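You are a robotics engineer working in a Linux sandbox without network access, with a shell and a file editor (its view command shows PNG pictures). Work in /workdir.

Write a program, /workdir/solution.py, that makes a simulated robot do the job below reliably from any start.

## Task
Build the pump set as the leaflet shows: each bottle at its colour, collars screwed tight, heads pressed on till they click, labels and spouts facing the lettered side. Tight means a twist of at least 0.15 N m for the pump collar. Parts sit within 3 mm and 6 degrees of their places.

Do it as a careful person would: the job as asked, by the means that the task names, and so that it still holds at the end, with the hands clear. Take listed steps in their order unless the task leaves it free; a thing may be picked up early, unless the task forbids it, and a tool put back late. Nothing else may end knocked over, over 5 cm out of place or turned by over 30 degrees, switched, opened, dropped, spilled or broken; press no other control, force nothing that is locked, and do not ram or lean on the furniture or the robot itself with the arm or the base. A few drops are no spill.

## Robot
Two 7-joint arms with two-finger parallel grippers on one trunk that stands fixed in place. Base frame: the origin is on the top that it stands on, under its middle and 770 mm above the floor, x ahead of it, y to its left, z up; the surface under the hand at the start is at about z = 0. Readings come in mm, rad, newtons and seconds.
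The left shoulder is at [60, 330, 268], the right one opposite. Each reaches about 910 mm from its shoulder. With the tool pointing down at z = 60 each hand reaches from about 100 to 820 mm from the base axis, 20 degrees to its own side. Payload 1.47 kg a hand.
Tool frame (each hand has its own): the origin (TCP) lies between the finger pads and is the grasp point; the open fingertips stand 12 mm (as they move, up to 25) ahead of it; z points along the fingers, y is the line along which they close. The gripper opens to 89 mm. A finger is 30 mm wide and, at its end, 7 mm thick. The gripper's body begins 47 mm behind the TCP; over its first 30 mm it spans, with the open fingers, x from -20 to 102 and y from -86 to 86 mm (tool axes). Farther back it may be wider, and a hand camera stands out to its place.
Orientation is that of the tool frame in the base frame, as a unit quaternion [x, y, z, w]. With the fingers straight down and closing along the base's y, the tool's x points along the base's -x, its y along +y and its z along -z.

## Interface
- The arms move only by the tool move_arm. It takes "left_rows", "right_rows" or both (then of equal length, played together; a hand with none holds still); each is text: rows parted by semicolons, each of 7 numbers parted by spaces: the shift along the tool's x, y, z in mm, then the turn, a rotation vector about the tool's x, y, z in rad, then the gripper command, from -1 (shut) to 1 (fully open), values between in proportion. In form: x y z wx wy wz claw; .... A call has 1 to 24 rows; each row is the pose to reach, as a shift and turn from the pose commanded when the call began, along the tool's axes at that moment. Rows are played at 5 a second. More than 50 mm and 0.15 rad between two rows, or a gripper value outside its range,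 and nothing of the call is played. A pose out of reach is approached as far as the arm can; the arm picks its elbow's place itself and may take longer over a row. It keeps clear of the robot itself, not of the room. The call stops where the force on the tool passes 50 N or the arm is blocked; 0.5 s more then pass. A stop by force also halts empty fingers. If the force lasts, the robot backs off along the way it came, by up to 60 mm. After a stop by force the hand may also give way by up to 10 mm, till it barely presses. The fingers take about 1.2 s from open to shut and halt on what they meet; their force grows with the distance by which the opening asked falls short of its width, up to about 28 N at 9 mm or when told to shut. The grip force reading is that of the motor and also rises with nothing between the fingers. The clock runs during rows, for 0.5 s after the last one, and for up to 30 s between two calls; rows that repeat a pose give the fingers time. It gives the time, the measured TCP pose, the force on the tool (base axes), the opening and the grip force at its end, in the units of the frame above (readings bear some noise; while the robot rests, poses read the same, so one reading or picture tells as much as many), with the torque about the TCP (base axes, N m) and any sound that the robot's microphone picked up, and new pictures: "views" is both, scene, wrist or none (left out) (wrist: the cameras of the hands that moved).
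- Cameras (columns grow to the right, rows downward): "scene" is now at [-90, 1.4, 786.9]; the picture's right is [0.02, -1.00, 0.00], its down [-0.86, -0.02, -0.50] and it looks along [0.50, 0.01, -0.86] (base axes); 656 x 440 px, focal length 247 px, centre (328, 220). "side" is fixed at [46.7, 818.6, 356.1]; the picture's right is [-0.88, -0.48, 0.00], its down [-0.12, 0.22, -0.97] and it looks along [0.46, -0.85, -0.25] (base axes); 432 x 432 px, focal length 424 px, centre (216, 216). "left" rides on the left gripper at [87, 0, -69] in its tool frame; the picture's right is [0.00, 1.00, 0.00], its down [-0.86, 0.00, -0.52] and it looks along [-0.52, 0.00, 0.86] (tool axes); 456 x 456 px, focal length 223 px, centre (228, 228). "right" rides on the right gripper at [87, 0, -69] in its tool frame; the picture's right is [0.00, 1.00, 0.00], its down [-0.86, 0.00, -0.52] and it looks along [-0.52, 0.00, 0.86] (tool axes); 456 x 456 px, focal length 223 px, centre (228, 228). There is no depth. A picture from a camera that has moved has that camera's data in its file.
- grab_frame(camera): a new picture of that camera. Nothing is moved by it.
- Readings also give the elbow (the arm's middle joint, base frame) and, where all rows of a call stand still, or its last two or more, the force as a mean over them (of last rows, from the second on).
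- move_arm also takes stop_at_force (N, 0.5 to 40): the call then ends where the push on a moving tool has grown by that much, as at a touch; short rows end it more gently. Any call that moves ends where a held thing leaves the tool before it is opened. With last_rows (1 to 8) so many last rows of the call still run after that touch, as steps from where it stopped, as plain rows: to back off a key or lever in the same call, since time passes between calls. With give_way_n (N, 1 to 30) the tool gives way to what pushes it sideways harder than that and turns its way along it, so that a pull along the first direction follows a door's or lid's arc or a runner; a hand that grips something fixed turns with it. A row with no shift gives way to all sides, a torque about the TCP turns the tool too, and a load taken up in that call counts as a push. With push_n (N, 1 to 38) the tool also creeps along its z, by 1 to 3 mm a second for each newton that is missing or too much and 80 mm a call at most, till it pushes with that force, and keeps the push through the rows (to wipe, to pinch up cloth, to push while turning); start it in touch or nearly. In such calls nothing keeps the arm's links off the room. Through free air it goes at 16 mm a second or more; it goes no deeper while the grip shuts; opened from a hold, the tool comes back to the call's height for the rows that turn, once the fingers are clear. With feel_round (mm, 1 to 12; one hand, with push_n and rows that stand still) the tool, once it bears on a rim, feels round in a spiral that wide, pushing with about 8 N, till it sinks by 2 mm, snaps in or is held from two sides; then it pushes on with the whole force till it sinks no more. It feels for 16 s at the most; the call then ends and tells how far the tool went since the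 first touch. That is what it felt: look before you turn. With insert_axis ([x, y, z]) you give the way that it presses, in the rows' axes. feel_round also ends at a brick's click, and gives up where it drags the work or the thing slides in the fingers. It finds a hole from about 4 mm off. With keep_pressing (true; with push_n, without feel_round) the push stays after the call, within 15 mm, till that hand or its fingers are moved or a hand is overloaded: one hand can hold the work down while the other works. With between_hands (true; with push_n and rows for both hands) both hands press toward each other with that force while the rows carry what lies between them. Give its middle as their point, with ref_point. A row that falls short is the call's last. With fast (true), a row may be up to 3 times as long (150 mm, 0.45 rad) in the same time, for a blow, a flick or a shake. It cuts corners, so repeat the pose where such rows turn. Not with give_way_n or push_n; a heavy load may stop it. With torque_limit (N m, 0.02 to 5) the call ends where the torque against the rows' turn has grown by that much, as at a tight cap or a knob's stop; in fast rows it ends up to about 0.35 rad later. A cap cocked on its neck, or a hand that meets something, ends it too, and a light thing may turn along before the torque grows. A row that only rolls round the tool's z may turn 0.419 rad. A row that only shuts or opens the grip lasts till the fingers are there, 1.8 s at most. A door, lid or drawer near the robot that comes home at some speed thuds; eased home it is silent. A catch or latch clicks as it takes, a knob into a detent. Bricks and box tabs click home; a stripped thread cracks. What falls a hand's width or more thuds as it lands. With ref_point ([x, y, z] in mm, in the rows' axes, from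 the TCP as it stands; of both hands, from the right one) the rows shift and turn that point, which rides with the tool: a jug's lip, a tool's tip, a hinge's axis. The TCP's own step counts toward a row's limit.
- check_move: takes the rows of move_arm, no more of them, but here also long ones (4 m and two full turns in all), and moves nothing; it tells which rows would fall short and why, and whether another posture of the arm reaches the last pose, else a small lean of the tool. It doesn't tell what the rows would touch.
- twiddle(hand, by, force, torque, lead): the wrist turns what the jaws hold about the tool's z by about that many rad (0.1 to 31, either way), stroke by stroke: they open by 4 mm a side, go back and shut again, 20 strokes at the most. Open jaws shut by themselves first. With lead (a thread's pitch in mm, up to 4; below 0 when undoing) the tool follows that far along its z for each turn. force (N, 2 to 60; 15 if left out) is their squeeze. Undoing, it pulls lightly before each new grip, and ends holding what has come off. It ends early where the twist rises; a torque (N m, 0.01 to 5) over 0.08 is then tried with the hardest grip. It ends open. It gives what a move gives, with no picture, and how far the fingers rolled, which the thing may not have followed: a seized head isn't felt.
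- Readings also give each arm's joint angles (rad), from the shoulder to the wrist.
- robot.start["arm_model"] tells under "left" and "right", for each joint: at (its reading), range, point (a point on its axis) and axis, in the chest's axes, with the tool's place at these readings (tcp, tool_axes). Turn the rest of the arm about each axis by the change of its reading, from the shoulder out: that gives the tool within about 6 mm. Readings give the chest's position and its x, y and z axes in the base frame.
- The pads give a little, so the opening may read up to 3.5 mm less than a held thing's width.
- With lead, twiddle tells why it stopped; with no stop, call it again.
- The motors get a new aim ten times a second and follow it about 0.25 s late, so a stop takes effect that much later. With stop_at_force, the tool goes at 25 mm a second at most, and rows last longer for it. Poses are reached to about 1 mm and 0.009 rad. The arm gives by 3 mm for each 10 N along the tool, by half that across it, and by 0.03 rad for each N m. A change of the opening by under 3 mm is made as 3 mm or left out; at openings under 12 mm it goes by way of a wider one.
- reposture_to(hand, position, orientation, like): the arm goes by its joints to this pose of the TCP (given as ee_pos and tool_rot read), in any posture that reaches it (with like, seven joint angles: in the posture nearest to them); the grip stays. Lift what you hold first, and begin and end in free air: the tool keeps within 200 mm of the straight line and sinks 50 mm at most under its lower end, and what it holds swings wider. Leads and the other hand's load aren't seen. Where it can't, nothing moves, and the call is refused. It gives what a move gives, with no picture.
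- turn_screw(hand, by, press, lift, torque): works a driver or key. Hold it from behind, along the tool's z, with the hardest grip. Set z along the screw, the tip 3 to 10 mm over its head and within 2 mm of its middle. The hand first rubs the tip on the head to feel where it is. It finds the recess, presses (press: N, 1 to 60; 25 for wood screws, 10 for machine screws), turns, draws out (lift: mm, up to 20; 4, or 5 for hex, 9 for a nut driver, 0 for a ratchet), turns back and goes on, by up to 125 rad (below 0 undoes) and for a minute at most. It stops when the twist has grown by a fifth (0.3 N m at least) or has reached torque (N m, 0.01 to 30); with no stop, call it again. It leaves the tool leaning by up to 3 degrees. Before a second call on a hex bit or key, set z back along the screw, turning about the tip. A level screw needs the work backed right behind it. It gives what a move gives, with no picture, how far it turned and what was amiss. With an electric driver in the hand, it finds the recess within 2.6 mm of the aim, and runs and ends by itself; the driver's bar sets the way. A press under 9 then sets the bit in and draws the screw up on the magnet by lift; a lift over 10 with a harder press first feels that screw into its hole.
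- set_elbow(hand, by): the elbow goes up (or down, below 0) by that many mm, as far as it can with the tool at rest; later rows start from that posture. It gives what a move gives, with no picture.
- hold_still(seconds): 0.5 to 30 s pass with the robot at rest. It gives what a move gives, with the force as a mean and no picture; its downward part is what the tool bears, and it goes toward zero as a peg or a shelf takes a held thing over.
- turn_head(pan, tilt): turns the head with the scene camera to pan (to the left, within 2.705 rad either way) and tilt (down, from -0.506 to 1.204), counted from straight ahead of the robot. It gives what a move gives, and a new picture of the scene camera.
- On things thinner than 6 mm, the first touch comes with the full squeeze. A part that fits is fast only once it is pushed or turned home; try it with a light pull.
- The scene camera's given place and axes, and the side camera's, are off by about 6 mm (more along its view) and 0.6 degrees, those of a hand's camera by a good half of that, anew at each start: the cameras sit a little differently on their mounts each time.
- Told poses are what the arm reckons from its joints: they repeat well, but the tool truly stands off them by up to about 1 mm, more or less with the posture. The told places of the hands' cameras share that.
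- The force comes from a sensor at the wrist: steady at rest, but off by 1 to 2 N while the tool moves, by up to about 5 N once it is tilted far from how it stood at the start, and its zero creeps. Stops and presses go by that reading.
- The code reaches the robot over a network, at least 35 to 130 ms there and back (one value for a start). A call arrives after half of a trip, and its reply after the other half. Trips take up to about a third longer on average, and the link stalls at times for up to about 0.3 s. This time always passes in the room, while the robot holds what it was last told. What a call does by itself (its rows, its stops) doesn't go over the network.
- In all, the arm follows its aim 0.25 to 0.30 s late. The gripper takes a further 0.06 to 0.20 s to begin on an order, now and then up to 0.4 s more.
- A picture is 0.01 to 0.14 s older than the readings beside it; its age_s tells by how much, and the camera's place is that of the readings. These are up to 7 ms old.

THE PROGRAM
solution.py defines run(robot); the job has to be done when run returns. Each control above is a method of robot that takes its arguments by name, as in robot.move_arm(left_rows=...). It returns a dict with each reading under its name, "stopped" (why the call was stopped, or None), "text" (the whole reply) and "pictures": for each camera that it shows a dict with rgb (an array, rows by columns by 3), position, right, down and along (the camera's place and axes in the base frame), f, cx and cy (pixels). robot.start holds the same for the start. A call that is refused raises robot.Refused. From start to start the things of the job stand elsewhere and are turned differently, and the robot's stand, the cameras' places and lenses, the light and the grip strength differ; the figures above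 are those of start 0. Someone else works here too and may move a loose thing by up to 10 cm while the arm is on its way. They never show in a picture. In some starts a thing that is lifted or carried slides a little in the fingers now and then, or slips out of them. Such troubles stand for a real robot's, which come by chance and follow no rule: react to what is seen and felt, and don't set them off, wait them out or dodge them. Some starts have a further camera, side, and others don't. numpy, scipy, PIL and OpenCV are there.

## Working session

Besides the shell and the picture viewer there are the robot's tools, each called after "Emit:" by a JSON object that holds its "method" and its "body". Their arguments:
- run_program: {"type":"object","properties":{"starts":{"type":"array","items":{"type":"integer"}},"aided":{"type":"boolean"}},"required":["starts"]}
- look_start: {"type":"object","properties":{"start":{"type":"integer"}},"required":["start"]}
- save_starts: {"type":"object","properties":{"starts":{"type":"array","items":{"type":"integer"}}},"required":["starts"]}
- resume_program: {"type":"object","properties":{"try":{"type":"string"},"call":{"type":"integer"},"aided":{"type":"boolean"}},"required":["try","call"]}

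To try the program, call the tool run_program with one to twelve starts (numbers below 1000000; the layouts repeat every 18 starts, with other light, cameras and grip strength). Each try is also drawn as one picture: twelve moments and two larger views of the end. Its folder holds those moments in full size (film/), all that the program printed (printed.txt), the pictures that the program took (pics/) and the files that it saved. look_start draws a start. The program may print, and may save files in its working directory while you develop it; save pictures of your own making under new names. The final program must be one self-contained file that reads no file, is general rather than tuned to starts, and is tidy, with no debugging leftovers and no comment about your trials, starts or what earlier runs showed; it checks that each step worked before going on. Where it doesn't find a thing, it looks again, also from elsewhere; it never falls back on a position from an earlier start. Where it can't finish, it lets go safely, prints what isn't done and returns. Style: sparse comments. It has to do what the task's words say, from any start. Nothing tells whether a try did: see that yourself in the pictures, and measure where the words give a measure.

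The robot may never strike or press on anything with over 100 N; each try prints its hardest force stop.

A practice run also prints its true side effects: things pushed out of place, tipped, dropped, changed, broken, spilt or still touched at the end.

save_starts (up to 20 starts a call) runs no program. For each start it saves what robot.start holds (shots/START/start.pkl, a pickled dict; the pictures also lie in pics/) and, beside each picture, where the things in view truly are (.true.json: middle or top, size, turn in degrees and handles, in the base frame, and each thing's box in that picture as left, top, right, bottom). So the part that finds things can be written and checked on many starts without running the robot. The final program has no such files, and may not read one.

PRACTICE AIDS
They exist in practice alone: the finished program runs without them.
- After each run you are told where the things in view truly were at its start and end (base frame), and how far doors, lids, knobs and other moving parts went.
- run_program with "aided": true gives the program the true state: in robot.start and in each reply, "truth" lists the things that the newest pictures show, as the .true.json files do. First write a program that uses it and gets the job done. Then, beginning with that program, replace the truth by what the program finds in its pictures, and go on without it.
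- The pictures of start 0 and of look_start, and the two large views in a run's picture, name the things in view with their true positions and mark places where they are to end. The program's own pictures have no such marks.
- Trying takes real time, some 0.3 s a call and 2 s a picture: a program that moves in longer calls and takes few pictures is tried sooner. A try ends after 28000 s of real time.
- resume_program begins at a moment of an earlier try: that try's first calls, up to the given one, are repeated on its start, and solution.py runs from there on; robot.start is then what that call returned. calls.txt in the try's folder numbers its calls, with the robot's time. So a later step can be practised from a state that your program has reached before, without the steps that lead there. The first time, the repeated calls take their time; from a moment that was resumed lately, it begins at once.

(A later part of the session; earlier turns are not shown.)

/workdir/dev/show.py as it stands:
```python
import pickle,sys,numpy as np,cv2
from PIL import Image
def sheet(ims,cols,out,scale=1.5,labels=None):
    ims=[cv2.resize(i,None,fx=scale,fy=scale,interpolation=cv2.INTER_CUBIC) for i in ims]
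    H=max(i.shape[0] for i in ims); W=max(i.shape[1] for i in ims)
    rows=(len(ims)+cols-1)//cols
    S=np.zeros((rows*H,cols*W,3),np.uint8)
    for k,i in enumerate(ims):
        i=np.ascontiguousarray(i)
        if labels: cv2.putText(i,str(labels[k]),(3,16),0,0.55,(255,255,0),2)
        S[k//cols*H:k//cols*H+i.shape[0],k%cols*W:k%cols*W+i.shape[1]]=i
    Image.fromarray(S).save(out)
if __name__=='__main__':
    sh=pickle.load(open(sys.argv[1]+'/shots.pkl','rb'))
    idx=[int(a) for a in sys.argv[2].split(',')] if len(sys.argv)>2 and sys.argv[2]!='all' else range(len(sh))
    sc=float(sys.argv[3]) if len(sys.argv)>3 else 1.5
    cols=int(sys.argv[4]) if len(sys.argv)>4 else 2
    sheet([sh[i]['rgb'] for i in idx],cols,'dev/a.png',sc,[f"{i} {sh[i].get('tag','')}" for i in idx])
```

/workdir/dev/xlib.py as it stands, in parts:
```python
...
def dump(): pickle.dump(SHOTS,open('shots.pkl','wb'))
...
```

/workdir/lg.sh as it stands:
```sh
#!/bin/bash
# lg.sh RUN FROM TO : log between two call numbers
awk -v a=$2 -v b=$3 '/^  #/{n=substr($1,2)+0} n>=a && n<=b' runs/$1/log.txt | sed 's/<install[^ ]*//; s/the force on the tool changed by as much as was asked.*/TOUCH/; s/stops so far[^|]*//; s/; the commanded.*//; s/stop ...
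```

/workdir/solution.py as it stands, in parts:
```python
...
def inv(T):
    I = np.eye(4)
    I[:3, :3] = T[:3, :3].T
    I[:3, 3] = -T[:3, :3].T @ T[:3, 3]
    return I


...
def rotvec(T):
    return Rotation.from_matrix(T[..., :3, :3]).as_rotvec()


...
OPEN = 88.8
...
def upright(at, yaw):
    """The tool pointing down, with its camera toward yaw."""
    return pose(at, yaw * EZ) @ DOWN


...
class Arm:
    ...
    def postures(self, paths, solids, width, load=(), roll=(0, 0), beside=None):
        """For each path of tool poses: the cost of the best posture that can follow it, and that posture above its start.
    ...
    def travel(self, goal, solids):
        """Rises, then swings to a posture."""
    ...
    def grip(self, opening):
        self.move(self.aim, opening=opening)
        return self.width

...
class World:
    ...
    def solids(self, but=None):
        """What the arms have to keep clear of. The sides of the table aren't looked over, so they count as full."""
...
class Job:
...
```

```bash
cd /workdir; cat dev/wrap.py; cat dev/lib.py; cat dev/fake.py; ls runs; ls runs/019_start2
```

```text
# ================= development wrapper (not part of the final program)
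import pickle, sys, time, traceback
SHOTS = []
LOG = open('log.txt', 'w')
def log(*a): print(*a, file=LOG, flush=True)
def fmt(T): return '%s yaw %.1f tilt %.1f' % (T[:3, 3].round(1), np.degrees(heading(T)), np.degrees(tilt(T)))
def stack(n=2): return '<'.join(f.name for f in traceback.extract_stack()[::-1] if f.name not in ('stack', 'f', 'call', 'play', 'run', '<module>', '_run_code', '_run_module_as_main', 'persist', 'setback', 'move', 'look', 'repose', 'wrapped', '__init__', '<listcomp>', '<lambda>'))[:70]
class Spy:
    def __init__(s, r):
        s.r = r; s.start = r.start; s.Refused = r.Refused; s.truth = []; s.n = 0
        s.state = {k: v for k, v in r.start.items() if k not in ('pictures', 'truth', 'text')}
    def __getattr__(s, n):
        def f(**kw):
            s.n += 1
            try: o = getattr(s.r, n)(**kw)
            except s.r.Refused as e:
                log('   REFUSED', n, stack(), str(e)[:300], {k: np.round(v, 2).tolist() if isinstance(v, list) else v for k, v in kw.items() if 'rows' not in k}); s.n -= 1; raise
            s.state.update({k: v for k, v in o.items() if k not in ('pictures', 'truth', 'text')})
            h = kw.get('hand') or kw.get('camera') or ('left' if 'left_rows' in kw else 'right')
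            extra = [l for l in o['text'].split('\n') if not l.startswith(('t:', 'left_', 'right_', 'chest', 'head pan', 'left joints', 'right joints'))]
            if n == 'grab_frame':
                log('  #%d shot %d %s %s' % (s.n, len(SHOTS), h, stack()))
            elif h in ('left', 'right'):
                log('  #%d [%.1f] %s %s %s p%s w%.1f F%s %s %s' % (s.n, s.state['t'], h[0], n[:4], stack()[:34], np.round(s.state[h + '_ee_pos'], 1).tolist(), s.state[h + '_grip_width'],
                    np.round(s.state[h + '_wrist_force']).astype(int).tolist(), {k: v for k, v in kw.items() if isinstance(v, (int, float))} or '', ' | '.join(extra)[:300]))
            if o.get('pictures'):
                s.truth = o.get('truth') or []
                for c, p in o['pictures'].items():
                    SHOTS.append(dict(p, cam=c, truth=o.get('truth'), state=dict(s.state), tag=stack(), call=s.n))
            return o
        return f
NAMES = {'pump': 'dip tube pump', 'collar': 'pump collar', 'head': 'pump head'}
def versus(robot, kind, T):
    things = robot.truth['things'] if isinstance(robot.truth, dict) else robot.truth
    name = 'pump caddy' if kind is None else NAMES.get(kind.name, kind.name)
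    X = apply(T, CADDY[0].points if kind is None else kind.points)
    lo, hi = (CADDY[0].points if kind is None else kind.points).min(0), (CADDY[0].points if kind is None else kind.points).max(0)
    c = apply(T, (lo + hi) / 2)
    same = [t for t in things if name in t['name'] or (kind in BOTTLES and kind.tint in t['name'] and 'bottle' in t['name'])]
    if not same: return fmt(T) + ' (no truth)'
    t = min(same, key=lambda t: norm(c - t['centre']))
    return '%s err %s yaw %.1f/%.1f tilt %.1f/%.1f' % (c.round(1), (c - t['centre']).round(1), np.degrees(heading(T)), t['yaw'], np.degrees(tilt(T)), t['tilt'])
def hook(cls, name, after=None, before=None):
    plain = getattr(cls, name)
    def wrapped(*a, **k):
        if before: before(*a, **k)
        out = plain(*a, **k)
        if after: after(out, *a, **k)
        return out
    setattr(cls, name, wrapped)
JOBS = []
def snapshot(job):
    w = job.world
    return dict(caddy=w.caddy, rack=w.rack, leaflet=w.leaflet, fence=w.fence, parts=[(p.kind.name, p.T, p.sure) for p in w.loose],
                stacks=[[k.name for k in s] for s in w.stacks], tight=list(w.tight), calibrated=[a.name for a in job.calibrated],
                arms={a.name: dict(mount=a.mount.T, gains=a.mount.gains, opening=a.opening,
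                                   load=a.load and (a.load.kind.name, a.load.T, a.load.kind.grasps.index(a.load.grasp), a.load.origin)) for a in job.arms})
SNAPS = {}
plain_run = run
def run(robot):
    robot = Spy(robot)
    np.set_printoptions(suppress=True, linewidth=200)
    def setback(self, *a): Exception.__init__(self, *a); log('!!', type(self).__name__, a, stack()); print('[%d] %s' % (robot.state['t'], a[0]))
    Setback.__init__ = setback
    hook(Job, '__init__', lambda o, j, r: JOBS.append(j))
    def step(j, step, *a):
        log('== call %d t %.0f cpu %.0f' % (robot.n, robot.state['t'], time.process_time()), step.__name__, [getattr(x, 'name', x) for x in a]); SNAPS[robot.n] = snapshot(j)
    hook(Job, 'persist', before=step)
    hook(Job, 'survey', lambda o, j: log('survey: caddy', fmt(j.world.caddy), 'rack', fmt(j.world.rack), ''.join('\n     %s %s %s' % (p.kind.name, fmt(p.T), p.sure) for p in j.world.loose)))
    hook(Job, 'examine', lambda o, j, p: log(' examined', p.kind.name, fmt(p.T)))
    hook(Job, 'plan', lambda o, j, p, k: log(' plan', p.kind.name, o[0] and (o[0].arm.name, round(o[0].cost, 1), o[1].use, 'lean %.0f' % np.degrees(lean(p.T @ o[1].T)), o[0].posture.round(2))))
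    hook(World, 'track', lambda o, w, p, *a: log(' track', p.kind.name, versus(robot, p.kind, p.T)))
    hook(World, 'track_caddy', lambda o, w, *a: log(' caddy', versus(robot, None, w.caddy)))
    hook(World, 'on_seat', lambda o, w, kind, k, *a, **kw: log(' on_seat', kind.name, k, 'sup %.2f n %d' % (o.support, o.count), 'off', (inv(w.seat(kind, k)) @ o.T)[:3, 3].round(1), versus(robot, kind, o.T)))
    hook(Job, 'check_load', lambda o, j, arm, v: log(' load', arm.load.kind.name, 'slid', (arm.load.grasp.T @ arm.load.T)[:3, 3].round(1), np.degrees(rotvec(arm.load.grasp.T @ arm.load.T)).round(1), versus(robot, arm.load.kind, arm.T @ arm.load.T)))
    def moved(o, arm, *goals, **k):
        if not o['stopped'] and gap(arm.T, goals[-1]) > 0: ERRS.append(gap(arm.T, goals[-1]))
        if not o['stopped'] and gap(arm.T, goals[-1]) > 2.5: log('   OFF by', (arm.T[:3, 3] - goals[-1][:3, 3]).round(1))
    ERRS = []
    hook(Arm, 'move', moved)
    plain_refine = globals()['refine']
    def refine(bodies, views, *a, **k):
        out = plain_refine(bodies, views, *a, **k)
        if sys._getframe(1).f_code.co_name in ('fit', 'track', 'track_caddy'): log('    (sup %.2f n %d)' % (out.support, out.count))
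        return out
    globals()['refine'] = refine
    try: plain_run(robot)
    finally:
        log('end t %.0f cpu %.0f' % (robot.state['t'], time.process_time()), 'move errors', np.percentile(ERRS + [0], (50, 90, 99)).round(2))
        pickle.dump(SHOTS, open('shots.pkl', 'wb')); pickle.dump(SNAPS, open('snaps.pkl', 'wb'))
import glob,pickle,sys,json,time
for _f in sorted(glob.glob('/workdir/src/*.py')): exec(compile(open(_f).read(),_f,'exec'))
sys.path.insert(0,'/workdir/dev')
from show import sheet
def camT(p):
    return frame(p['position'],p['along'],p['right'])
def draw(view,bodies,scale=3,crop=None,span=1.5):
    im=cv2.resize(view.rgb.astype('u1'),None,fx=scale,fy=scale,interpolation=cv2.INTER_CUBIC)
    allp=[]
    for body in bodies:
        P,n,t=outline(body,view)
        if not len(P): continue
        at=view.pixels(apply(body.seen_from(view),P)); o,s=find_edges(view,at,n,t,span); allp.append(at)
        for a,oo,ss in zip(at,o,s):
            cv2.circle(im,tuple(np.round(((a+.5)*scale-.5)*16).astype(int)),14,(0,255,0) if ss>10 and abs(oo)<.9 else (255,0,255),-1,cv2.LINE_AA,4)
    if crop is not None:
        c=np.vstack(allp).mean(0) if allp else view.centre
        M=np.float32([[1,0,crop*scale/2-c[0]*scale],[0,1,crop*scale/2-c[1]*scale]]).round()
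        im=cv2.warpAffine(im,M,(int(crop*scale),)*2)
    return im
def load(run): return pickle.load(open(glob.glob('/workdir/runs/%s*/shots.pkl'%run)[0],'rb'))
def mkview(s,mount):
    st=s['state']; n=s['cam']
    carrier=frame(s['position'],s['along'],s['right'])@inv(CAMERA); carrier[:3,3]=st[n+'_ee_pos']
    return View(s,mount,carrier,st[n+'_grip_width'])
def truthT(t):
    off={'pump caddy':(0,0,20),'pump collar':(0,0,10),'pump head':(0,-13.5,11.2),'dip tube pump':(0,0,-31),'pump parts rack':(0,0,56),'leaflet':(0,0,133),'bottle board':(0,0,4)}.get(t['name'],(0,0,56))
    return pose(t['centre'],(0,0,np.radians(t['yaw'])))@pose(-np.array(off,float))
def tget(s,n): return [truthT(t) for t in s['truth'] if t['name']==n]
def fmt(T): return '%s yaw %.1f tilt %.1f'%(T[:3,3].round(1),np.degrees(heading(T)),np.degrees(tilt(T)))
np.set_printoptions(suppress=True,linewidth=160)
RUNS=sorted(glob.glob('/workdir/runs/01[56]_start*'),key=lambda r:int(r.split('start')[1]))
def loadrun(r): return pickle.load(open(r+'/shots.pkl','rb')),pickle.load(open(r+'/known.pkl','rb'))
from lib import *
from xl import ARM_MODEL
KINDS={k.name:k for k in BOTTLES+[PUMPS,COLLARS,HEADS]}
class Fake:
    class Refused(Exception): pass
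    def __init__(s):
        s.start={'arm_model':ARM_MODEL,'chest position':[0,0,268]}; s.ch={n:Chain(ARM_MODEL[n],np.array([0,0,268.])) for n in('left','right')}; s.q={}; s.w={'left':OPEN,'right':OPEN}; s.want=0; s.calls=0
        for n in s.ch: s.q[n]=s.ch[n].at.copy(); s.start.update(s.rep(n))
    def rep(s,n):
        T=s.ch[n].forward(s.q[n][None])[2][0]; s.calls+=1
        return {n+'_ee_pos':T[:3,3],n+'_tool_rot':Rotation.from_matrix(T[:3,:3]).as_quat(),n+'_joint angles':s.q[n],n+'_grip_width':s.w[n],'stopped':None,'text':'heard: snap'}
    def reposture_to(s,hand,like,**k): s.q[hand]=np.array(like); return s.rep(hand)
    def grab_frame(s,**k): return None
    def twiddle(s,hand,**k): s.w[hand]=49; return dict(s.rep(hand),stopped='torque')
    def move_arm(s,left_rows=None,right_rows=None,**k):
        n='left' if left_rows else 'right'; rows=np.array([r.split() for r in (left_rows or right_rows).split(';')],float); T0=s.ch[n].forward(s.q[n][None])[2][0]
        for r in rows:
            q,miss=s.ch[n].solve(s.q[n][None],(T0@pose(r[:3],r[3:6]))[None],8); s.q[n]=q[0]
        if miss[0]>1: print('    short',n,miss,q.round(1),[sys._getframe(i).f_code.co_name for i in (3,4)])
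        s.w[n]=s.want if rows[-1,6]==-1 else (rows[-1,6]+1)*44.5
        return dict(s.rep(n),stopped='torque' if 'torque_limit' in k else None)
def setup(k):
    r=Fake(); j=Job(r); d=pickle.load(open('world_%d.pkl'%k,'rb')); w=j.world
    w.caddy,w.rack,w.leaflet,w.fence=d['caddy'],d['rack'],d['leaflet'],d['fence']; w.loose=[Part(KINDS[n],T,[],True) for n,T in d['parts']]
    for a in j.arms: r.q[a.name]=a.rest; a.state.update(r.rep(a.name))
    j.stale=False; j.examine=lambda p:setattr(p,'T',p.kind.resting(p.T) if apply(p.T,p.kind.points)[:,2].min()<-2 else p.T); j.check_load=lambda a,v:None; j.aim=lambda kind,k,v:w.seat(kind,k); j.check_seat=lambda *a:None
    w.track=lambda *a:None; w.track_caddy=lambda *a:None; Arm.look=lambda s:None
    w.on_seat=lambda kind,k,*a:Body([],w.seat(kind,k)); j.check_labels=j.front_view
    def survey(): j.stale=False
    j.survey=survey
    return r,j
if __name__=='__main__':
  for k in map(int,sys.argv[1].split(',')):
    r,j=setup(k); out=[]; t0=time.time()
    pick,ways_in,go,ho=j.pick,j.ways_in,j.go,j.hand_over
    def p(part,way,grasp):
        r.want=grasp.width; out.append('%s%s%s%.1f'%(part.kind.name[0] if part.kind is not PUMPS else 'd',way.arm.name[0].upper(),{TAKE:'',GIVE:'g',CLEAR:'x'}[grasp.use],way.cost)); pick(part,way,grasp)
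    def g(way):
        if sys._getframe(1).f_code.co_name in('insert','hand_over'): out[-1]+='>%.1f'%way.cost
        go(way)
    def h(giver,kk):
        r.want=24.8 if giver.load.kind is HEADS else r.want; return ho(giver,kk)
    j.pick,j.go,j.hand_over=p,g,h
    for name,step,*args in j.steps():
        for _ in range(3):
          try:
            if step==j.tighten: r.want=34
            step(*args); break
          except Setback as e: out.append('FAIL(%s)'%(e))
        else: break
    print(k,'%.0fs'%(time.time()-t0),r.calls,' '.join(out),flush=True)
002_start1
003_start1
004_start1
005_start1
006_start1
007_start1
008_start1
009_start1
010_start1
011_start1
012_start1
013_start1
014_start0
014_start13
014_start9
015_start18
015_start20
015_start21
015_start22
015_start25
015_start31
016_start19
016_start23
016_start24
016_start26
016_start27
016_start28
016_start29
016_start30
016_start32
016_start33
016_start34
016_start35
017_start0
017_start1
017_start5
018_start0
018_start5
018_start8
019_start0
019_start13
019_start17
019_start2
019_start4
019_start9
calls.txt
film
film.png
log.txt
pics
printed.txt
shots.pkl
snaps.pkl
solution.py
```

```bash
cd /workdir; for d in runs/019_*; do echo == $d; awk '/^  #/{n=$1} /^!!/{print n,$0}' $d/log.txt | cut -c1-150; done
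```

```text
== runs/019_start0
#189 !! Setback ("the pump didn't go in",) insert<install
#287 !! Setback ("the collar didn't go in",) insert<install
== runs/019_start13
#192 !! Setback ("the pump didn't go in",) insert<install
#205 !! Setback ("the pump didn't go in",) insert<install
#222 !! Setback ("the pump didn't go in",) insert<install
#236 !! Setback ("the pump didn't go in",) insert<install
#250 !! Setback ("the pump didn't go in",) insert<install
#264 !! Setback ("the pump didn't go in",) insert<install
#278 !! Setback ("the pump didn't go in",) insert<install
== runs/019_start17
#43 !! Setback ('the right arm met something on its way',) swing<swing<travel<go<peek<calibrate<survey
#45 !! Setback ('the right arm met something on its way',) swing<swing<travel<go<peek<calibrate<survey
#47 !! Setback ('the right arm met something on its way',) swing<swing<travel<go<peek<calibrate<survey
#47 !! Surprise ("the caddy isn't where it was seen",) calibrate<survey
#154 !! Surprise ("the orange bottle's label isn't to be seen",) examine<fetch<install
#214 !! Surprise ("the orange bottle's label isn't to be seen",) examine<fetch<install
#272 !! Surprise ("the orange bottle's label isn't to be seen",) examine<fetch<install
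#331 !! Surprise ("the orange bottle's label isn't to be seen",) examine<fetch<install
#391 !! Surprise ("the orange bottle's label isn't to be seen",) examine<fetch<install
#452 !! Surprise ("the orange bottle's label isn't to be seen",) examine<fetch<install
#511 !! Surprise ("the orange bottle's label isn't to be seen",) examine<fetch<install
== runs/019_start2
#260 !! Surprise ('the collar has moved',) track<pick<fetch<install
#308 !! Setback ("the collar didn't go in",) insert<install
#317 !! Setback ("the collar didn't go in",) insert<install
#431 !! Setback ("the left arm can't go its way",) swing<swing<swing<travel<go<pick<fetch<install
#507 !! Surprise ("the head wasn't taken",) pick<fetch<install
== runs/019_start4
#415 !! Setback ('the head lies awkwardly',) install
== runs/019_start9
#439 !! Setback ("the head didn't go in",) insert<install
```

```bash
cd /workdir; ./lg.sh 019_start2 250 325 210
```

```text
  #250 [418.8] r mv peek<circle<examine<fetch p[289.4, -87.0, 102.1] w45.4 F[0, -1, -1]  
  #251 shot 60 right peek<circle<examine<fetch
  #252 [420.4] r mv travel<go<peek<circle<examine<fetc p[289.5, -87.6, 226.0] w45.4 F[0, 0, -1]  
  #253 [423.1] r repo swing<travel<go<peek<circle<examin p[289.9, -87.1, 226.0] w45.4 F[0, 0, 0]  
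  #254 [424.3] r mv peek<circle<examine<fetch p[290.4, -86.9, 102.7] w45.4 F[0, 0, 0]  
  #255 shot 61 right peek<circle<examine<fetch
 examined collar [290.  -91.6   6.5] yaw -6.1 tilt 23.8
 plan collar ('right', np.float64(0.6), 'to put it in its place', 'lean 24', array([ 0.99, -0.11,  0.01,  2.13, -0.22,  1.48, -0.39]))
  #256 [428.5] r mv travel<go<pick<fetch p[290.1, -86.7, 226.4] w45.4 F[0, 0, -1]  
  #257 [430.8] r repo swing<travel<go<pick<fetch p[289.7, -61.3, 234.0] w45.4 F[0, 0, -1]  
  #258 shot 62 right pick<fetch
 track collar [289.9 -88.2  15.7] err [-0.1 -0.2 -0.3] yaw -6.1/45.0 tilt 23.7/23.0
  #259 [432.4] r mv pick<fetch p[290.2, -62.0, 74.9] w45.4 F[0, 0, 0]  
  #260 shot 63 right pick<fetch
!! Surprise ('the collar has moved',) track<pick<fetch
  #261 [434.1] l mv grip<survey p[190.6, 490.2, 364.9] w88.9 F[0, 0, 0]  
  #262 [435.7] r mv travel<park<go<peek<survey p[289.5, -62.4, 233.7] w45.4 F[0, 0, -1]  
  #263 [438.5] r repo swing<travel<park<go<peek<survey p[364.9, -291.0, 383.2] w45.4 F[-1, 0, 0]  
  #264 [440.0] r repo swing<travel<park<go<peek<survey p[189.4, -489.9, 365.0] w45.4 F[0, 0, 0]  
  #265 [443.3] l repo swing<travel<go<peek<survey p[381.2, 126.7, 329.8] w88.9 F[0, 0, 0]  
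  #266 [444.9] l mv peek<survey p[381.2, 126.6, 329.8] w88.9 F[0, 0, 0]  
  #267 shot 64 left peek<survey
  #268 [448.6] l repo swing<travel<go<peek<survey p[270.9, 226.0, 330.1] w88.9 F[1, 0, 0]  
  #269 [449.5] l mv peek<survey p[271.0, 225.8, 330.2] w88.9 F[0, 0, 0]  
  #270 shot 65 left peek<survey
  #271 [452.8] l repo swing<travel<go<peek<survey p[441.0, 376.5, 329.9] w88.9 F[0, 0, 0]  
  #272 [453.7] l mv peek<survey p[440.7, 376.0, 330.0] w88.9 F[0, 0, 0]  
  #273 shot 66 left peek<survey
  #274 [456.5] l repo swing<travel<go<peek<survey p[330.6, 436.6, 330.3] w88.9 F[1, 0, 0]  
  #275 [457.4] l mv peek<survey p[330.8, 436.5, 330.3] w88.9 F[1, 0, 0]  
  #276 shot 67 left peek<survey
  #277 [459.1] r mv grip<survey p[189.7, -489.7, 365.0] w88.9 F[0, -1, 0]  
  #278 [461.1] l repo swing<travel<park<go<peek<survey p[190.1, 490.3, 364.9] w88.9 F[0, 0, 0]  
  #279 [463.8] r repo swing<travel<go<peek<survey p[235.7, -345.4, 556.1] w88.9 F[0, 0, 0]  
  #280 [467.6] r repo swing<travel<go<peek<survey p[320.7, -303.5, 330.2] w88.9 F[0, -1, 0]  
  #281 [468.5] r mv peek<survey p[320.7, -303.4, 330.2] w88.9 F[0, -1, -1]  
  #282 shot 68 right peek<survey
  #283 [471.5] r repo swing<travel<go<peek<survey p[441.1, -243.4, 329.7] w88.9 F[-1, 0, -1]  
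  #284 [472.3] r mv peek<survey p[440.9, -243.6, 329.8] w88.9 F[-1, 0, -1]  
  #285 shot 69 right peek<survey
  #286 [475.6] r repo swing<travel<go<peek<survey p[260.5, -83.3, 330.0] w88.9 F[0, 0, 0]  
  #287 [476.5] r mv peek<survey p[260.9, -83.4, 330.1] w88.9 F[0, 0, -1]  
  #288 shot 70 right peek<survey
  #289 [479.9] r repo swing<travel<go<peek<survey p[381.0, 16.1, 329.8] w88.9 F[0, 0, 0]  
  #290 [480.8] r mv peek<survey p[380.9, 16.4, 330.0] w88.9 F[0, 0, 0]  
  #291 shot 71 right peek<survey
 caddy [276.2 107.9  20.1] err [ 1.2 -0.1  0.1] yaw -130.6/-131.0 tilt 0.0/0.0
survey: caddy [276.2 107.9   0.1] yaw -130.6 tilt 0.0 rack [ 315.  -199.9   -0.8] yaw -90.1 tilt 0.1 
     collar [342.9 -48.    0.3] yaw -1.8 tilt 0.0 True
     collar [ 285.6 -310.     3.1] yaw -0.0 tilt 15.9 False
     head [ 244.4 -199.2    5.6] yaw -90.1 tilt 0.0 True
     head [ 189.1 -270.1    5.4] yaw 150.1 tilt 0.0 True
     head [ 129.6 -130.8   22.1] yaw -18.5 tilt 177.2 False
 examined collar [342.9 -48.    0.3] yaw -1.8 tilt 0.0
 plan collar ('right', np.float64(0.4), 'to put it in its place', 'lean 0', array([ 0.78, -0.23, -0.  ,  2.28, -0.  ,  1.09,  2.39]))
  #292 [500.0] r repo swing<travel<go<pick<fetch p[342.3, -48.0, 229.3] w88.9 F[0, -1, 0]  
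  #293 shot 72 right pick<fetch
 track collar [342.2 -48.3  10.3] err [ 0.2 -0.3  0.3] yaw -1.7/53.0 tilt 0.0/0.0
  #294 [501.7] r mv pick<fetch p[342.0, -48.2, 74.8] w45.4 F[0, -1, 0]  
  #295 shot 73 right pick<fetch
 track collar [342.4 -48.4  10.3] err [ 0.4 -0.4  0.3] yaw -1.7/53.0 tilt 0.0/0.0
  #296 [503.0] r mv pick<fetch p[341.9, -48.5, 57.8] w45.4 F[0, 0, 0]  
  #297 [504.8] r mv pick<fetch p[343.0, -48.0, 29.8] w45.4 F[0, 0, 0] {'stop': 6} 
  #298 [506.1] r mv grip<pick<fetch p[342.8, -48.1, 29.7] w33.5 F[0, 0, 0]  
  #299 [507.4] r mv pick<fetch p[343.2, -48.3, 50.0] w33.5 F[0, 0, -1]  
  #300 [509.1] r mv travel<go<insert p[342.6, -49.0, 229.1] w33.5 F[-1, -1, -1]  
  #301 [511.1] r repo swing<travel<go<insert p[276.7, 107.0, 229.2] w33.5 F[0, 0, 0]  
  #302 shot 74 right insert
 load collar slid [-0.   0.1 -1. ] [-0.3 -0.  -0. ] [276.7 107.2 208.9] err [-0.3  0.2 -1.1] yaw 19.3/74.0 tilt 0.4/0.0
 caddy [275.5 107.8  20. ] err [ 0.5 -0.2  0. ] yaw -130.7/-131.0 tilt 0.0/0.0
 on_seat pump 1 sup 0.95 n 43 off [-0.1  0.8 -0. ] [276.2 107.4  93.4] err [ 0.2 -0.6  0.4] yaw -130.6/-10.0 tilt 0.0/0.0
  #303 [513.2] r mv insert p[276.7, 107.7, 199.2] w33.5 F[0, 0, 0]  
  #304 shot 75 right insert
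 load collar slid [-0.   0.3 -1.2] [-0.2 -0.1  0. ] [276.5 108.1 178.7] err [ 0.5  0.1 -1.3] yaw 19.3/74.0 tilt 0.1/0.0
 caddy [275.8 108.3  20. ] err [ 0.8  0.3 -0. ] yaw -130.7/-131.0 tilt 0.0/0.0
 on_seat pump 1 sup 0.91 n 32 off [ 0.1  0.9 -0. ] [276.5 107.6  93.3] err [ 0.5 -0.4  0.3] yaw -130.7/-10.0 tilt 0.0/0.0
  #305 [514.5] r mv insert p[276.8, 107.4, 199.2] w33.5 F[0, 0, -1]  
  #306 [517.5] r mv insert p[277.2, 107.3, 153.5] w33.5 F[-1, 0, 0] {'stop': 4} stopped in row 12 (right hand): TOUCH
  #307 [534.8] r mv feel<insert p[277.7, 107.7, 153.0] w33.5 F[-1, 1, 7] {'push_n': 8, 'feel_round': 3.5} the right tool went since the first touch: [0.0, -0.7, -0.9]
  #308 [536.5] r mv insert p[277.2, 105.2, 194.5] w33.5 F[0, 0, 0]  
   OFF by [-0.5 -2.5 -5. ]
!! Setback ("the collar didn't go in",) insert
  #309 [537.6] r mv travel<go<insert p[277.0, 104.8, 230.1] w33.5 F[0, 0, -1]  
  #310 [541.4] r repo swing<travel<go<insert p[276.2, 108.9, 230.4] w33.5 F[0, 0, 0]  
  #311 shot 76 right insert
 load collar slid [-0.1  0.4 -0.6] [-0.8 -0.   0. ] [276.2 108.3 210.5] err [ 0.2 -0.7 -1.5] yaw 169.5/-139.0 tilt 0.7/1.0
 caddy [275.7 108.4  19.9] err [ 0.7  0.4 -0.1] yaw -130.7/-131.0 tilt 0.0/0.0
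 on_seat pump 1 sup 0.35 n 43 off [0.  0.5 0. ] [276.1 108.   93.3] err [0.1 2.  0.3] yaw -130.7/-14.0 tilt 0.0/0.0
  #312 [542.8] r mv insert p[275.4, 108.8, 198.7] w33.5 F[-1, 0, 0]  
  #313 shot 77 right insert
 load collar slid [-0.1  0.3 -0.6] [-0.9 -0.  -0. ] [275.4 108.1 178.8] err [ 0.4 -0.9 -1.2] yaw 169.4/-139.0 tilt 0.3/1.0
 caddy [275.8 108.   19.9] err [ 0.8  0.  -0.1] yaw -130.7/-131.0 tilt 0.0/0.0
 on_seat pump 1 sup 0.33 n 30 off [-0.1  0.3  0. ] [276.1 107.9  93.3] err [0.1 1.9 0.3] yaw -130.7/-14.0 tilt 0.0/0.0
  #314 [543.9] r mv insert p[275.5, 108.9, 199.1] w33.5 F[0, 0, 0]  
  #315 [546.8] r mv insert p[276.1, 108.8, 157.7] w33.5 F[0, -1, 0] {'stop': 4} stopped in row 11 (right hand): TOUCH
  #316 [564.0] r mv feel<insert p[279.2, 111.7, 156.4] w33.1 F[-2, -2, 8] {'push_n': 8, 'feel_round': 3.5} the right tool went since the first touch: [2.4, 1.4, -1.6]
  #317 [565.8] r mv insert p[279.7, 110.7, 193.0] w33.1 F[0, 0, 0]  
   OFF by [ 0.5 -1.  -5.8]
!! Setback ("the collar didn't go in",) insert
  #318 [566.9] r mv travel<go<insert p[278.8, 110.9, 229.7] w33.1 F[0, 0, -1]  
  #319 [568.4] r repo swing<travel<go<insert p[275.5, 109.0, 230.4] w33.1 F[0, 0, 0]  
  #320 shot 78 right insert
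 load collar slid [-0.1  1.1  0.5] [ 0.8 -0.  -0. ] [275.9 107.9 211.6] err [-0.1 -0.1 -0.4] yaw -160.6/-114.0 tilt 1.6/10.0
 caddy [275.5 108.1  19.9] err [ 0.5  0.1 -0.1] yaw -130.7/-131.0 tilt 0.0/0.0
 on_seat pump 1 sup 0.72 n 43 off [-1.1  0.2 -0. ] [276.4 108.8  93.2] err [-0.6 -0.2  0.2] yaw -130.7/-16.0 tilt 0.0/0.0
  #321 [569.7] r mv insert p[276.4, 110.0, 197.7] w33.1 F[0, 0, 0]  
  #322 shot 79 right insert
 load collar slid [-0.   1.6  0.2] [ 3.2 -0.  -0. ] [276.7 109.3 178.6] err [ 0.7 -0.7 -0.4] yaw -160.7/-114.0 tilt 2.2/9.0
 caddy [275.6 108.1  19.8] err [ 0.6  0.1 -0.2] yaw -130.7/-131.0 tilt 0.0/0.0
 on_seat pump 1 sup 0.69 n 29 off [-0.9  0.2 -0. ] [276.4 108.6  93.1] err [-0.6 -0.4  0.1] yaw -130.7/-16.0 tilt 0.0/0.0
  #323 [570.9] r mv insert p[277.0, 108.8, 197.4] w33.1 F[0, 0, 0]  
  #324 [574.2] r mv insert p[276.5, 108.9, 145.3] w33.1 F[0, 0, 0] {'stop': 4} stopped in row 12 (right hand): TOUCH
  #325 [575.6] r mv grip<let_go<insert p[276.5, 109.0, 145.3] w45.4 F[0, 0, 0]  
```

```bash
cd /workdir; ./lg.sh 019_start2 420 440 260; echo ......; ./lg.sh 019_start2 495 512 260
```

```text
  #420 [761.4] l mv insert p[322.8, 164.0, 203.2] w24.8 F[1, 0, 0]  
  #421 shot 98 left insert
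 load head slid [0.1 0.7 0.9] [-0.1 -0.  -0.4] [312.9 172.4 180.3] err [-0.1  0.4 -0.7] yaw -130.6/-131.0 tilt 0.3/0.0
 caddy [275.3 107.8  19.5] err [ 0.3 -0.2 -0.5] yaw -130.6/-131.0 tilt 0.0/0.0
 on_seat collar 0 sup 0.78 n 103 off [ 0.3 -0.1  0. ] [323.3 163.9 119.5] err [ 0.3 -0.1 -0.5] yaw -130.6/-103.0 tilt 0.0/0.0
  #422 [762.5] l mv insert p[322.7, 164.0, 203.3] w24.8 F[1, 0, 0]  
  #423 [764.1] l mv insert p[322.6, 164.3, 189.8] w24.8 F[1, 0, -1] {'stop': 4} stopped in row 5 (left hand): TOUCH
  #424 [766.4] l mv insert p[325.1, 162.6, 182.9] w24.8 F[-2, 1, 13] {'stop': 26} heard: snap
   OFF by [ 2.5 -1.7  8.4]
  #425 [768.2] l mv grip<let_go<insert p[325.0, 162.5, 182.9] w36.4 F[1, 1, 0]  
  #426 [770.6] l mv let_go<insert p[322.4, 164.2, 219.8] w36.4 F[1, 1, 0]  
   OFF by [-2.3  1.6 -8.1]
  #427 shot 99 left check_seat<insert
 caddy [275.3 108.   19.5] err [ 0.3 -0.  -0.5] yaw -130.5/-131.0 tilt 0.0/0.0
 on_seat head 0 sup 0.99 n 77 off [ 0.4  0.6 -0.6] [313.2 172.6 159.1] err [-0.8  0.6 -0.9] yaw -130.5/-131.0 tilt 0.0/1.0
== call 427 t 771 cpu 64 install ['head', 1]
 examined head [ 189.1 -270.1    5.4] yaw 150.1 tilt 0.0
 plan head ('left', np.float64(1.9), 'to put it in its place', 'lean 14', array([ 1.21,  0.32,  0.09,  1.67,  0.18,  0.98, -0.89]))
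  #428 [772.2] l mv travel<go<pick<fetch p[322.0, 164.4, 225.6] w36.4 F[1, 1, 0]  
   REFUSED reposture_to swing<travel<go<pick<fetch it found no way there; nothing moved {'hand': 'left', 'position': [195.02, -259.85, 231.98], 'like': [1.21, 0.32, 0.09, 1.67, 0.18, 0.98, -0.89], 'orientation': [-0.5, 0.86, -0.06, -0.11]}
  #429 [773.7] l repo swing<swing<travel<go<pick<fetch<i p[320.5, -49.4, 254.2] w36.4 F[1, 1, 0]  
   REFUSED reposture_to swing<swing<travel<go<pick<fetch it found no way there; nothing moved {'hand': 'left', 'position': [195.02, -259.85, 231.98], 'like': [1.21, 0.32, 0.09, 1.67, 0.18, 0.98, -0.89], 'orientation': [-0.5, 0.86, -0.06, -0.11]}
  #430 [775.2] l repo swing<swing<swing<travel<go<pick<f p[272.9, -160.9, 248.9] w36.4 F[0, 1, 0]  
   REFUSED reposture_to swing<swing<swing<travel<go<pick<fetch it found no way there; nothing moved {'hand': 'left', 'position': [195.02, -259.85, 231.98], 'like': [1.21, 0.32, 0.09, 1.67, 0.18, 0.98, -0.89], 'orientation': [-0.5, 0.86, -0.06, -0.11]}
  #431 [777.4] l mv swing<swing<swing<travel<go<pick<f p[207.7, -244.5, 234.3] w36.4 F[1, 1, 0]  left hand out of reach, approached as far as the arm can: row 3 (row 3: the arm would meet the other arm; short by 20.0 mm and 0.052 rad)
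   OFF by [12.7 15.4  2.3]
!! Setback ("the left arm can't go its way",) swing<swing<swing<travel<go<pick<fetch
  #432 [780.4] l repo swing<swing<travel<park<go<peek<ci p[456.6, 233.8, 346.7] w36.4 F[1, 0, 0]  
  #433 [783.2] l repo swing<swing<travel<park<go<peek<ci p[189.7, 490.2, 365.0] w36.4 F[0, 0, 0]  
  #434 [785.7] r repo swing<swing<travel<go<peek<circle< p[509.7, -206.1, 518.3] w49.7 F[-1, -1, 0]  
  #435 [788.3] r repo swing<swing<travel<go<peek<circle< p[130.0, -130.9, 226.4] w49.7 F[0, 0, 0]  
  #436 [789.6] r mv peek<circle<examine<fetch p[130.7, -131.4, 107.0] w49.7 F[0, 0, 0]  
  #437 shot 100 right peek<circle<examine<fetch
  #438 [791.2] r mv travel<go<peek<circle<examine<fetc p[131.1, -131.1, 226.7] w49.7 F[0, 0, 0]  
  #439 [793.8] r repo swing<travel<go<peek<circle<examin p[129.8, -130.5, 226.3] w49.7 F[0, 0, 0]  
  #440 [795.1] r mv peek<circle<examine<fetch p[130.1, -130.9, 106.8] w49.7 F[-1, -1, -1]  
......
  #495 shot 109 left check_seat<insert
 caddy [275.1 107.9  19.6] err [ 0.1 -0.1 -0.4] yaw -130.6/-131.0 tilt 0.0/0.0
 on_seat head 1 sup 0.96 n 75 off [ 0.3  0.4 -0.2] [264.8 116.5 159.5] err [-1.2  0.5 -0.5] yaw -130.7/-131.0 tilt 0.1/1.0
== call 495 t 897 cpu 76 install ['head', 2]
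 examined head [ 189.1 -270.1    5.4] yaw 150.1 tilt 0.0
 plan head ('left', np.float64(2.7), 'to put it in its place', 'lean 14', array([ 1.3 ,  0.32, -0.02,  1.66,  0.22,  1.  ,  2.23]))
   REFUSED reposture_to swing<travel<go<pick<fetch it found no way there; nothing moved {'hand': 'left', 'position': [195.02, -259.85, 236.09], 'like': [1.3, 0.32, -0.02, 1.66, 0.22, 1.0, 2.23], 'orientation': [0.86, 0.5, -0.11, 0.06]}
  #496 [900.1] l repo swing<swing<travel<go<pick<fetch<i p[273.4, -78.7, 252.9] w36.7 F[1, 1, 0]  
   REFUSED reposture_to swing<swing<travel<go<pick<fetch it found no way there; nothing moved {'hand': 'left', 'position': [195.02, -259.85, 236.09], 'like': [1.3, 0.32, -0.02, 1.66, 0.22, 1.0, 2.23], 'orientation': [0.86, 0.5, -0.11, 0.06]}
  #497 [901.8] l repo swing<swing<swing<travel<go<pick<f p[243.8, -172.9, 250.6] w36.7 F[0, 1, 0]  
   REFUSED reposture_to swing<swing<swing<travel<go<pick<fetch it found no way there; nothing moved {'hand': 'left', 'position': [195.02, -259.85, 236.09], 'like': [1.3, 0.32, -0.02, 1.66, 0.22, 1.0, 2.23], 'orientation': [0.86, 0.5, -0.11, 0.06]}
  #498 [903.1] l repo swing<swing<swing<swing<travel<go< p[222.0, -217.5, 243.8] w36.7 F[1, 1, 0]  
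   REFUSED reposture_to swing<swing<swing<swing<travel<go<pick<fetch it found no way there; nothing moved {'hand': 'left', 'position': [195.02, -259.85, 236.09], 'like': [1.3, 0.32, -0.02, 1.66, 0.22, 1.0, 2.23], 'orientation': [0.86, 0.5, -0.11, 0.06]}
  #499 [904.4] l mv swing<swing<swing<swing<travel<go< p[199.2, -251.7, 237.2] w36.7 F[1, 1, 0]  left hand out of reach, approached as far as the arm can: row 2 (row 2: the arm would meet the other arm; short by 10.0 mm and 0.035 rad)
   OFF by [4.2 8.2 1.1]
  #500 shot 110 left pick<fetch
 track head [ 196.  -260.    16.8] err [-1.  -1.  -2.2] yaw 149.5/150.0 tilt 0.0/0.0
  #501 [905.4] l mv pick<fetch p[199.3, -251.9, 235.2] w36.7 F[1, 0, 0]  left hand out of reach, approached as far as the arm can: row 1 (row 1: the arm would meet the other arm; short by 36.0 mm and 0.0 rad)
   OFF by [  4.3   9.8 150.7]
  #502 shot 111 left pick<fetch
 track head [ 195.6 -260.1   16.8] err [-1.4 -1.1 -2.2] yaw 149.6/150.0 tilt 0.0/0.0
  #503 [906.6] l mv pick<fetch p[199.3, -251.9, 235.2] w36.7 F[1, 0, 0]  left hand out of reach, approached as far as the arm can: row 1 (row 1: the arm would meet the other arm; short by 10.0 mm and 0.0 rad)
   OFF by [  6.8  13.5 167.2]
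  #504 [907.4] l mv pick<fetch p[199.3, -251.9, 235.2] w36.7 F[1, 1, 0] {'stop': 6} left hand out of reach, approached as far as the arm can: row 1 (row 1: the arm would meet the other arm; short by 6.0 mm and 0.0 rad)
  #505 [908.4] l mv pick<fetch p[199.3, -251.9, 235.2] w36.7 F[1, 1, 0] {'stop': 6} left hand out of reach, approached as far as the arm can: row 1 (row 1: the arm would meet the other arm; short by 6.0 mm and 0.0 rad)
   OFF by [ 10.3  19.5 194.3]
  #506 [909.2] l mv grip<let_go<pick<fetch p[199.3, -251.9, 235.2] w36.7 F[1, 1, 0]  
  #507 [911.0] l mv let_go<pick<fetch p[205.4, -242.3, 278.7] w36.7 F[0, 1, 0]  
!! Surprise ("the head wasn't taken",) pick<fetch
  #508 [912.6] l mv grip<survey p[205.3, -242.5, 278.6] w88.9 F[1, 0, 0]  
  #509 [915.5] l repo swing<travel<go<peek<survey p[360.9, 74.1, 330.0] w88.9 F[1, 0, 0]  
  #510 [916.4] l mv peek<survey p[360.9, 73.7, 330.0] w88.9 F[1, 0, 0]  
  #511 shot 112 left peek<survey
  #512 [920.0] l repo swing<travel<go<peek<survey p[250.6, 173.9, 329.3] w88.9 F[1, 1, 0]  
```

```bash
cd /workdir; cat > dev/x_clear.py <<'EOF'

import pickle
def run(robot):
    job = Job(robot); out = []
    for arm in job.arms: arm.travel(arm.rest, job.world.solids())
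    for arm in job.arms:
        s = arm.side
        base = np.array([60, -330 * s, 0.])
        for yaw in (0, np.pi / 2, np.pi, -np.pi / 2):
            start = upright((330, -60 * s, 330), yaw)
            costs, q = arm.postures([[start]], job.world.solids(), OPEN)
            arm.travel(q[0], job.world.solids()); arm.grip(36)
            for z in (30, 130, 230, 330):
                for bearing in (-10, 20, 50, 80):
                    d = np.array([np.cos(np.radians(bearing)), s * np.sin(np.radians(bearing)), 0])
                    if bearing == -10: radii = np.arange(360, 60, -15)
                    else: radii = np.arange(300, 60, -11)
                    goals = [upright(base + d * radii[0] + (0, 0, 330), yaw)] + [upright(base + d * r + (0, 0, z), yaw) for r in radii]
                    rows = [inv(arm.aim) @ T for T in goals]
                    text = ";".join(" ".join("%.4f" % v for v in (*row[:3, 3], *rotvec(row), -0.2)) for row in rows)
                    try: r = robot.check_move(**{arm.name + "_rows": text})['text']
                    except robot.Refused as e: r = 'REF ' + str(e)
                    out.append(dict(arm=arm.name, yaw=yaw, z=z, bearing=bearing, goals=goals, text=r, q=arm.q, other=arm.other.q))
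        arm.grip(OPEN); arm.travel(arm.rest, job.world.solids())
    pickle.dump(out, open('clear.pkl', 'wb'))
    print(out[0]['text']); print(out[22]['text'])
EOF
cat src/*.py dev/x_clear.py > solution.py
```

```text
(no output)
```

Emit:
{"method": "run_program", "body": {"starts": [1], "aided": true}}

```text
start 1: the program ran to its end; ended at 67 s after 154 calls; force stops 0; side effects: none; picture: runs/020_start1/film.png
truly, at the start (base frame, mm): pump caddy middle [378.0, 75.0, 20.0], turned 88.0 degrees; teal pump bottle middle [406.0, 288.0, 64.0], turned -70.0 degrees; dip tube pump middle [465.0, -132.0, 81.0], turned -91.0 degrees; purple pump bottle middle [482.0, 300.0, 64.0], turned 176.0 degrees; dip tube pump middle [463.0, -194.0, 81.0], turned -91.0 degrees; orange pump bottle middle [329.0, 300.0, 64.0], turned -148.0 degrees; dip tube pump middle [462.0, -256.0, 81.0], turned -91.0 degrees; pump collar middle [380.0, -131.0, 18.0], turned -91.0 degrees; pump head middle [334.0, -108.0, 19.0], turned -171.0 degrees; pump collar middle [378.0, -193.0, 18.0], turned -91.0 degrees; pump head middle [202.0, -188.0, 11.0], turned -18.0 degrees; pump collar middle [377.0, -255.0, 18.0], turned -91.0 degrees; pump head middle [317.0, -245.0, 19.0], turned 5.0 degrees; pump parts rack middle [373.0, -192.0, 56.0], turned -91.0 degrees; bottle board middle [375.0, 272.0, 4.0], turned -90.0 degrees; hair roller middle [350.0, -554.0, 133.0], turned 180.0 degrees
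truly, at the end (base frame, mm): pump caddy middle [378.0, 75.0, 20.0], turned 88.0 degrees; teal pump bottle middle [406.0, 288.0, 64.0], turned -70.0 degrees; dip tube pump middle [465.0, -132.0, 81.0], turned -91.0 degrees; purple pump bottle middle [482.0, 300.0, 64.0], turned 176.0 degrees; dip tube pump middle [463.0, -194.0, 81.0], turned -91.0 degrees; orange pump bottle middle [329.0, 300.0, 64.0], turned -148.0 degrees; dip tube pump middle [462.0, -256.0, 81.0], turned -91.0 degrees; pump collar middle [380.0, -131.0, 18.0], turned -91.0 degrees; pump head middle [334.0, -108.0, 19.0], turned -171.0 degrees; pump collar middle [378.0, -193.0, 18.0], turned -91.0 degrees; pump head middle [202.0, -188.0, 11.0], turned -18.0 degrees; pump collar middle [377.0, -255.0, 18.0], turned -91.0 degrees; pump head middle [317.0, -245.0, 19.0], turned 5.0 degrees; sand satin eyeshadow palette lid middle [265.0, -634.0, 205.0], turned to -0.0 degrees (shut 0.0, open 115.0); sand satin eyeshadow palette middle [265.0, -634.0, 197.0], turned -90.0 degrees; hair roller middle [250.0, -554.0, 133.0], turned 180.0 degrees
truly, parts that move: sand satin eyeshadow palette lid turns from 0 (shut) to 115 (open) degrees: -0 at the start, -0 to -0 on the way, -0 at the end
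left hand would fall short: row 1, 2, 3, 4, 5, 6, 7, 8, 9, 10, 11, 13, 15, 16, 17, 18, 19, 20, 21 (row 1: the arm is stretched; short by 162.0 mm and 0.0 rad; no clear posture reaches the last pose from here)
left hand would fall short: row 13, 14, 15, 16, 17, 18, 19, 20, 21, 22, 23 (row 13: the arm would meet the other arm; short by 8.0 mm and 0.0 rad; no clear posture reaches the last pose from here)
```

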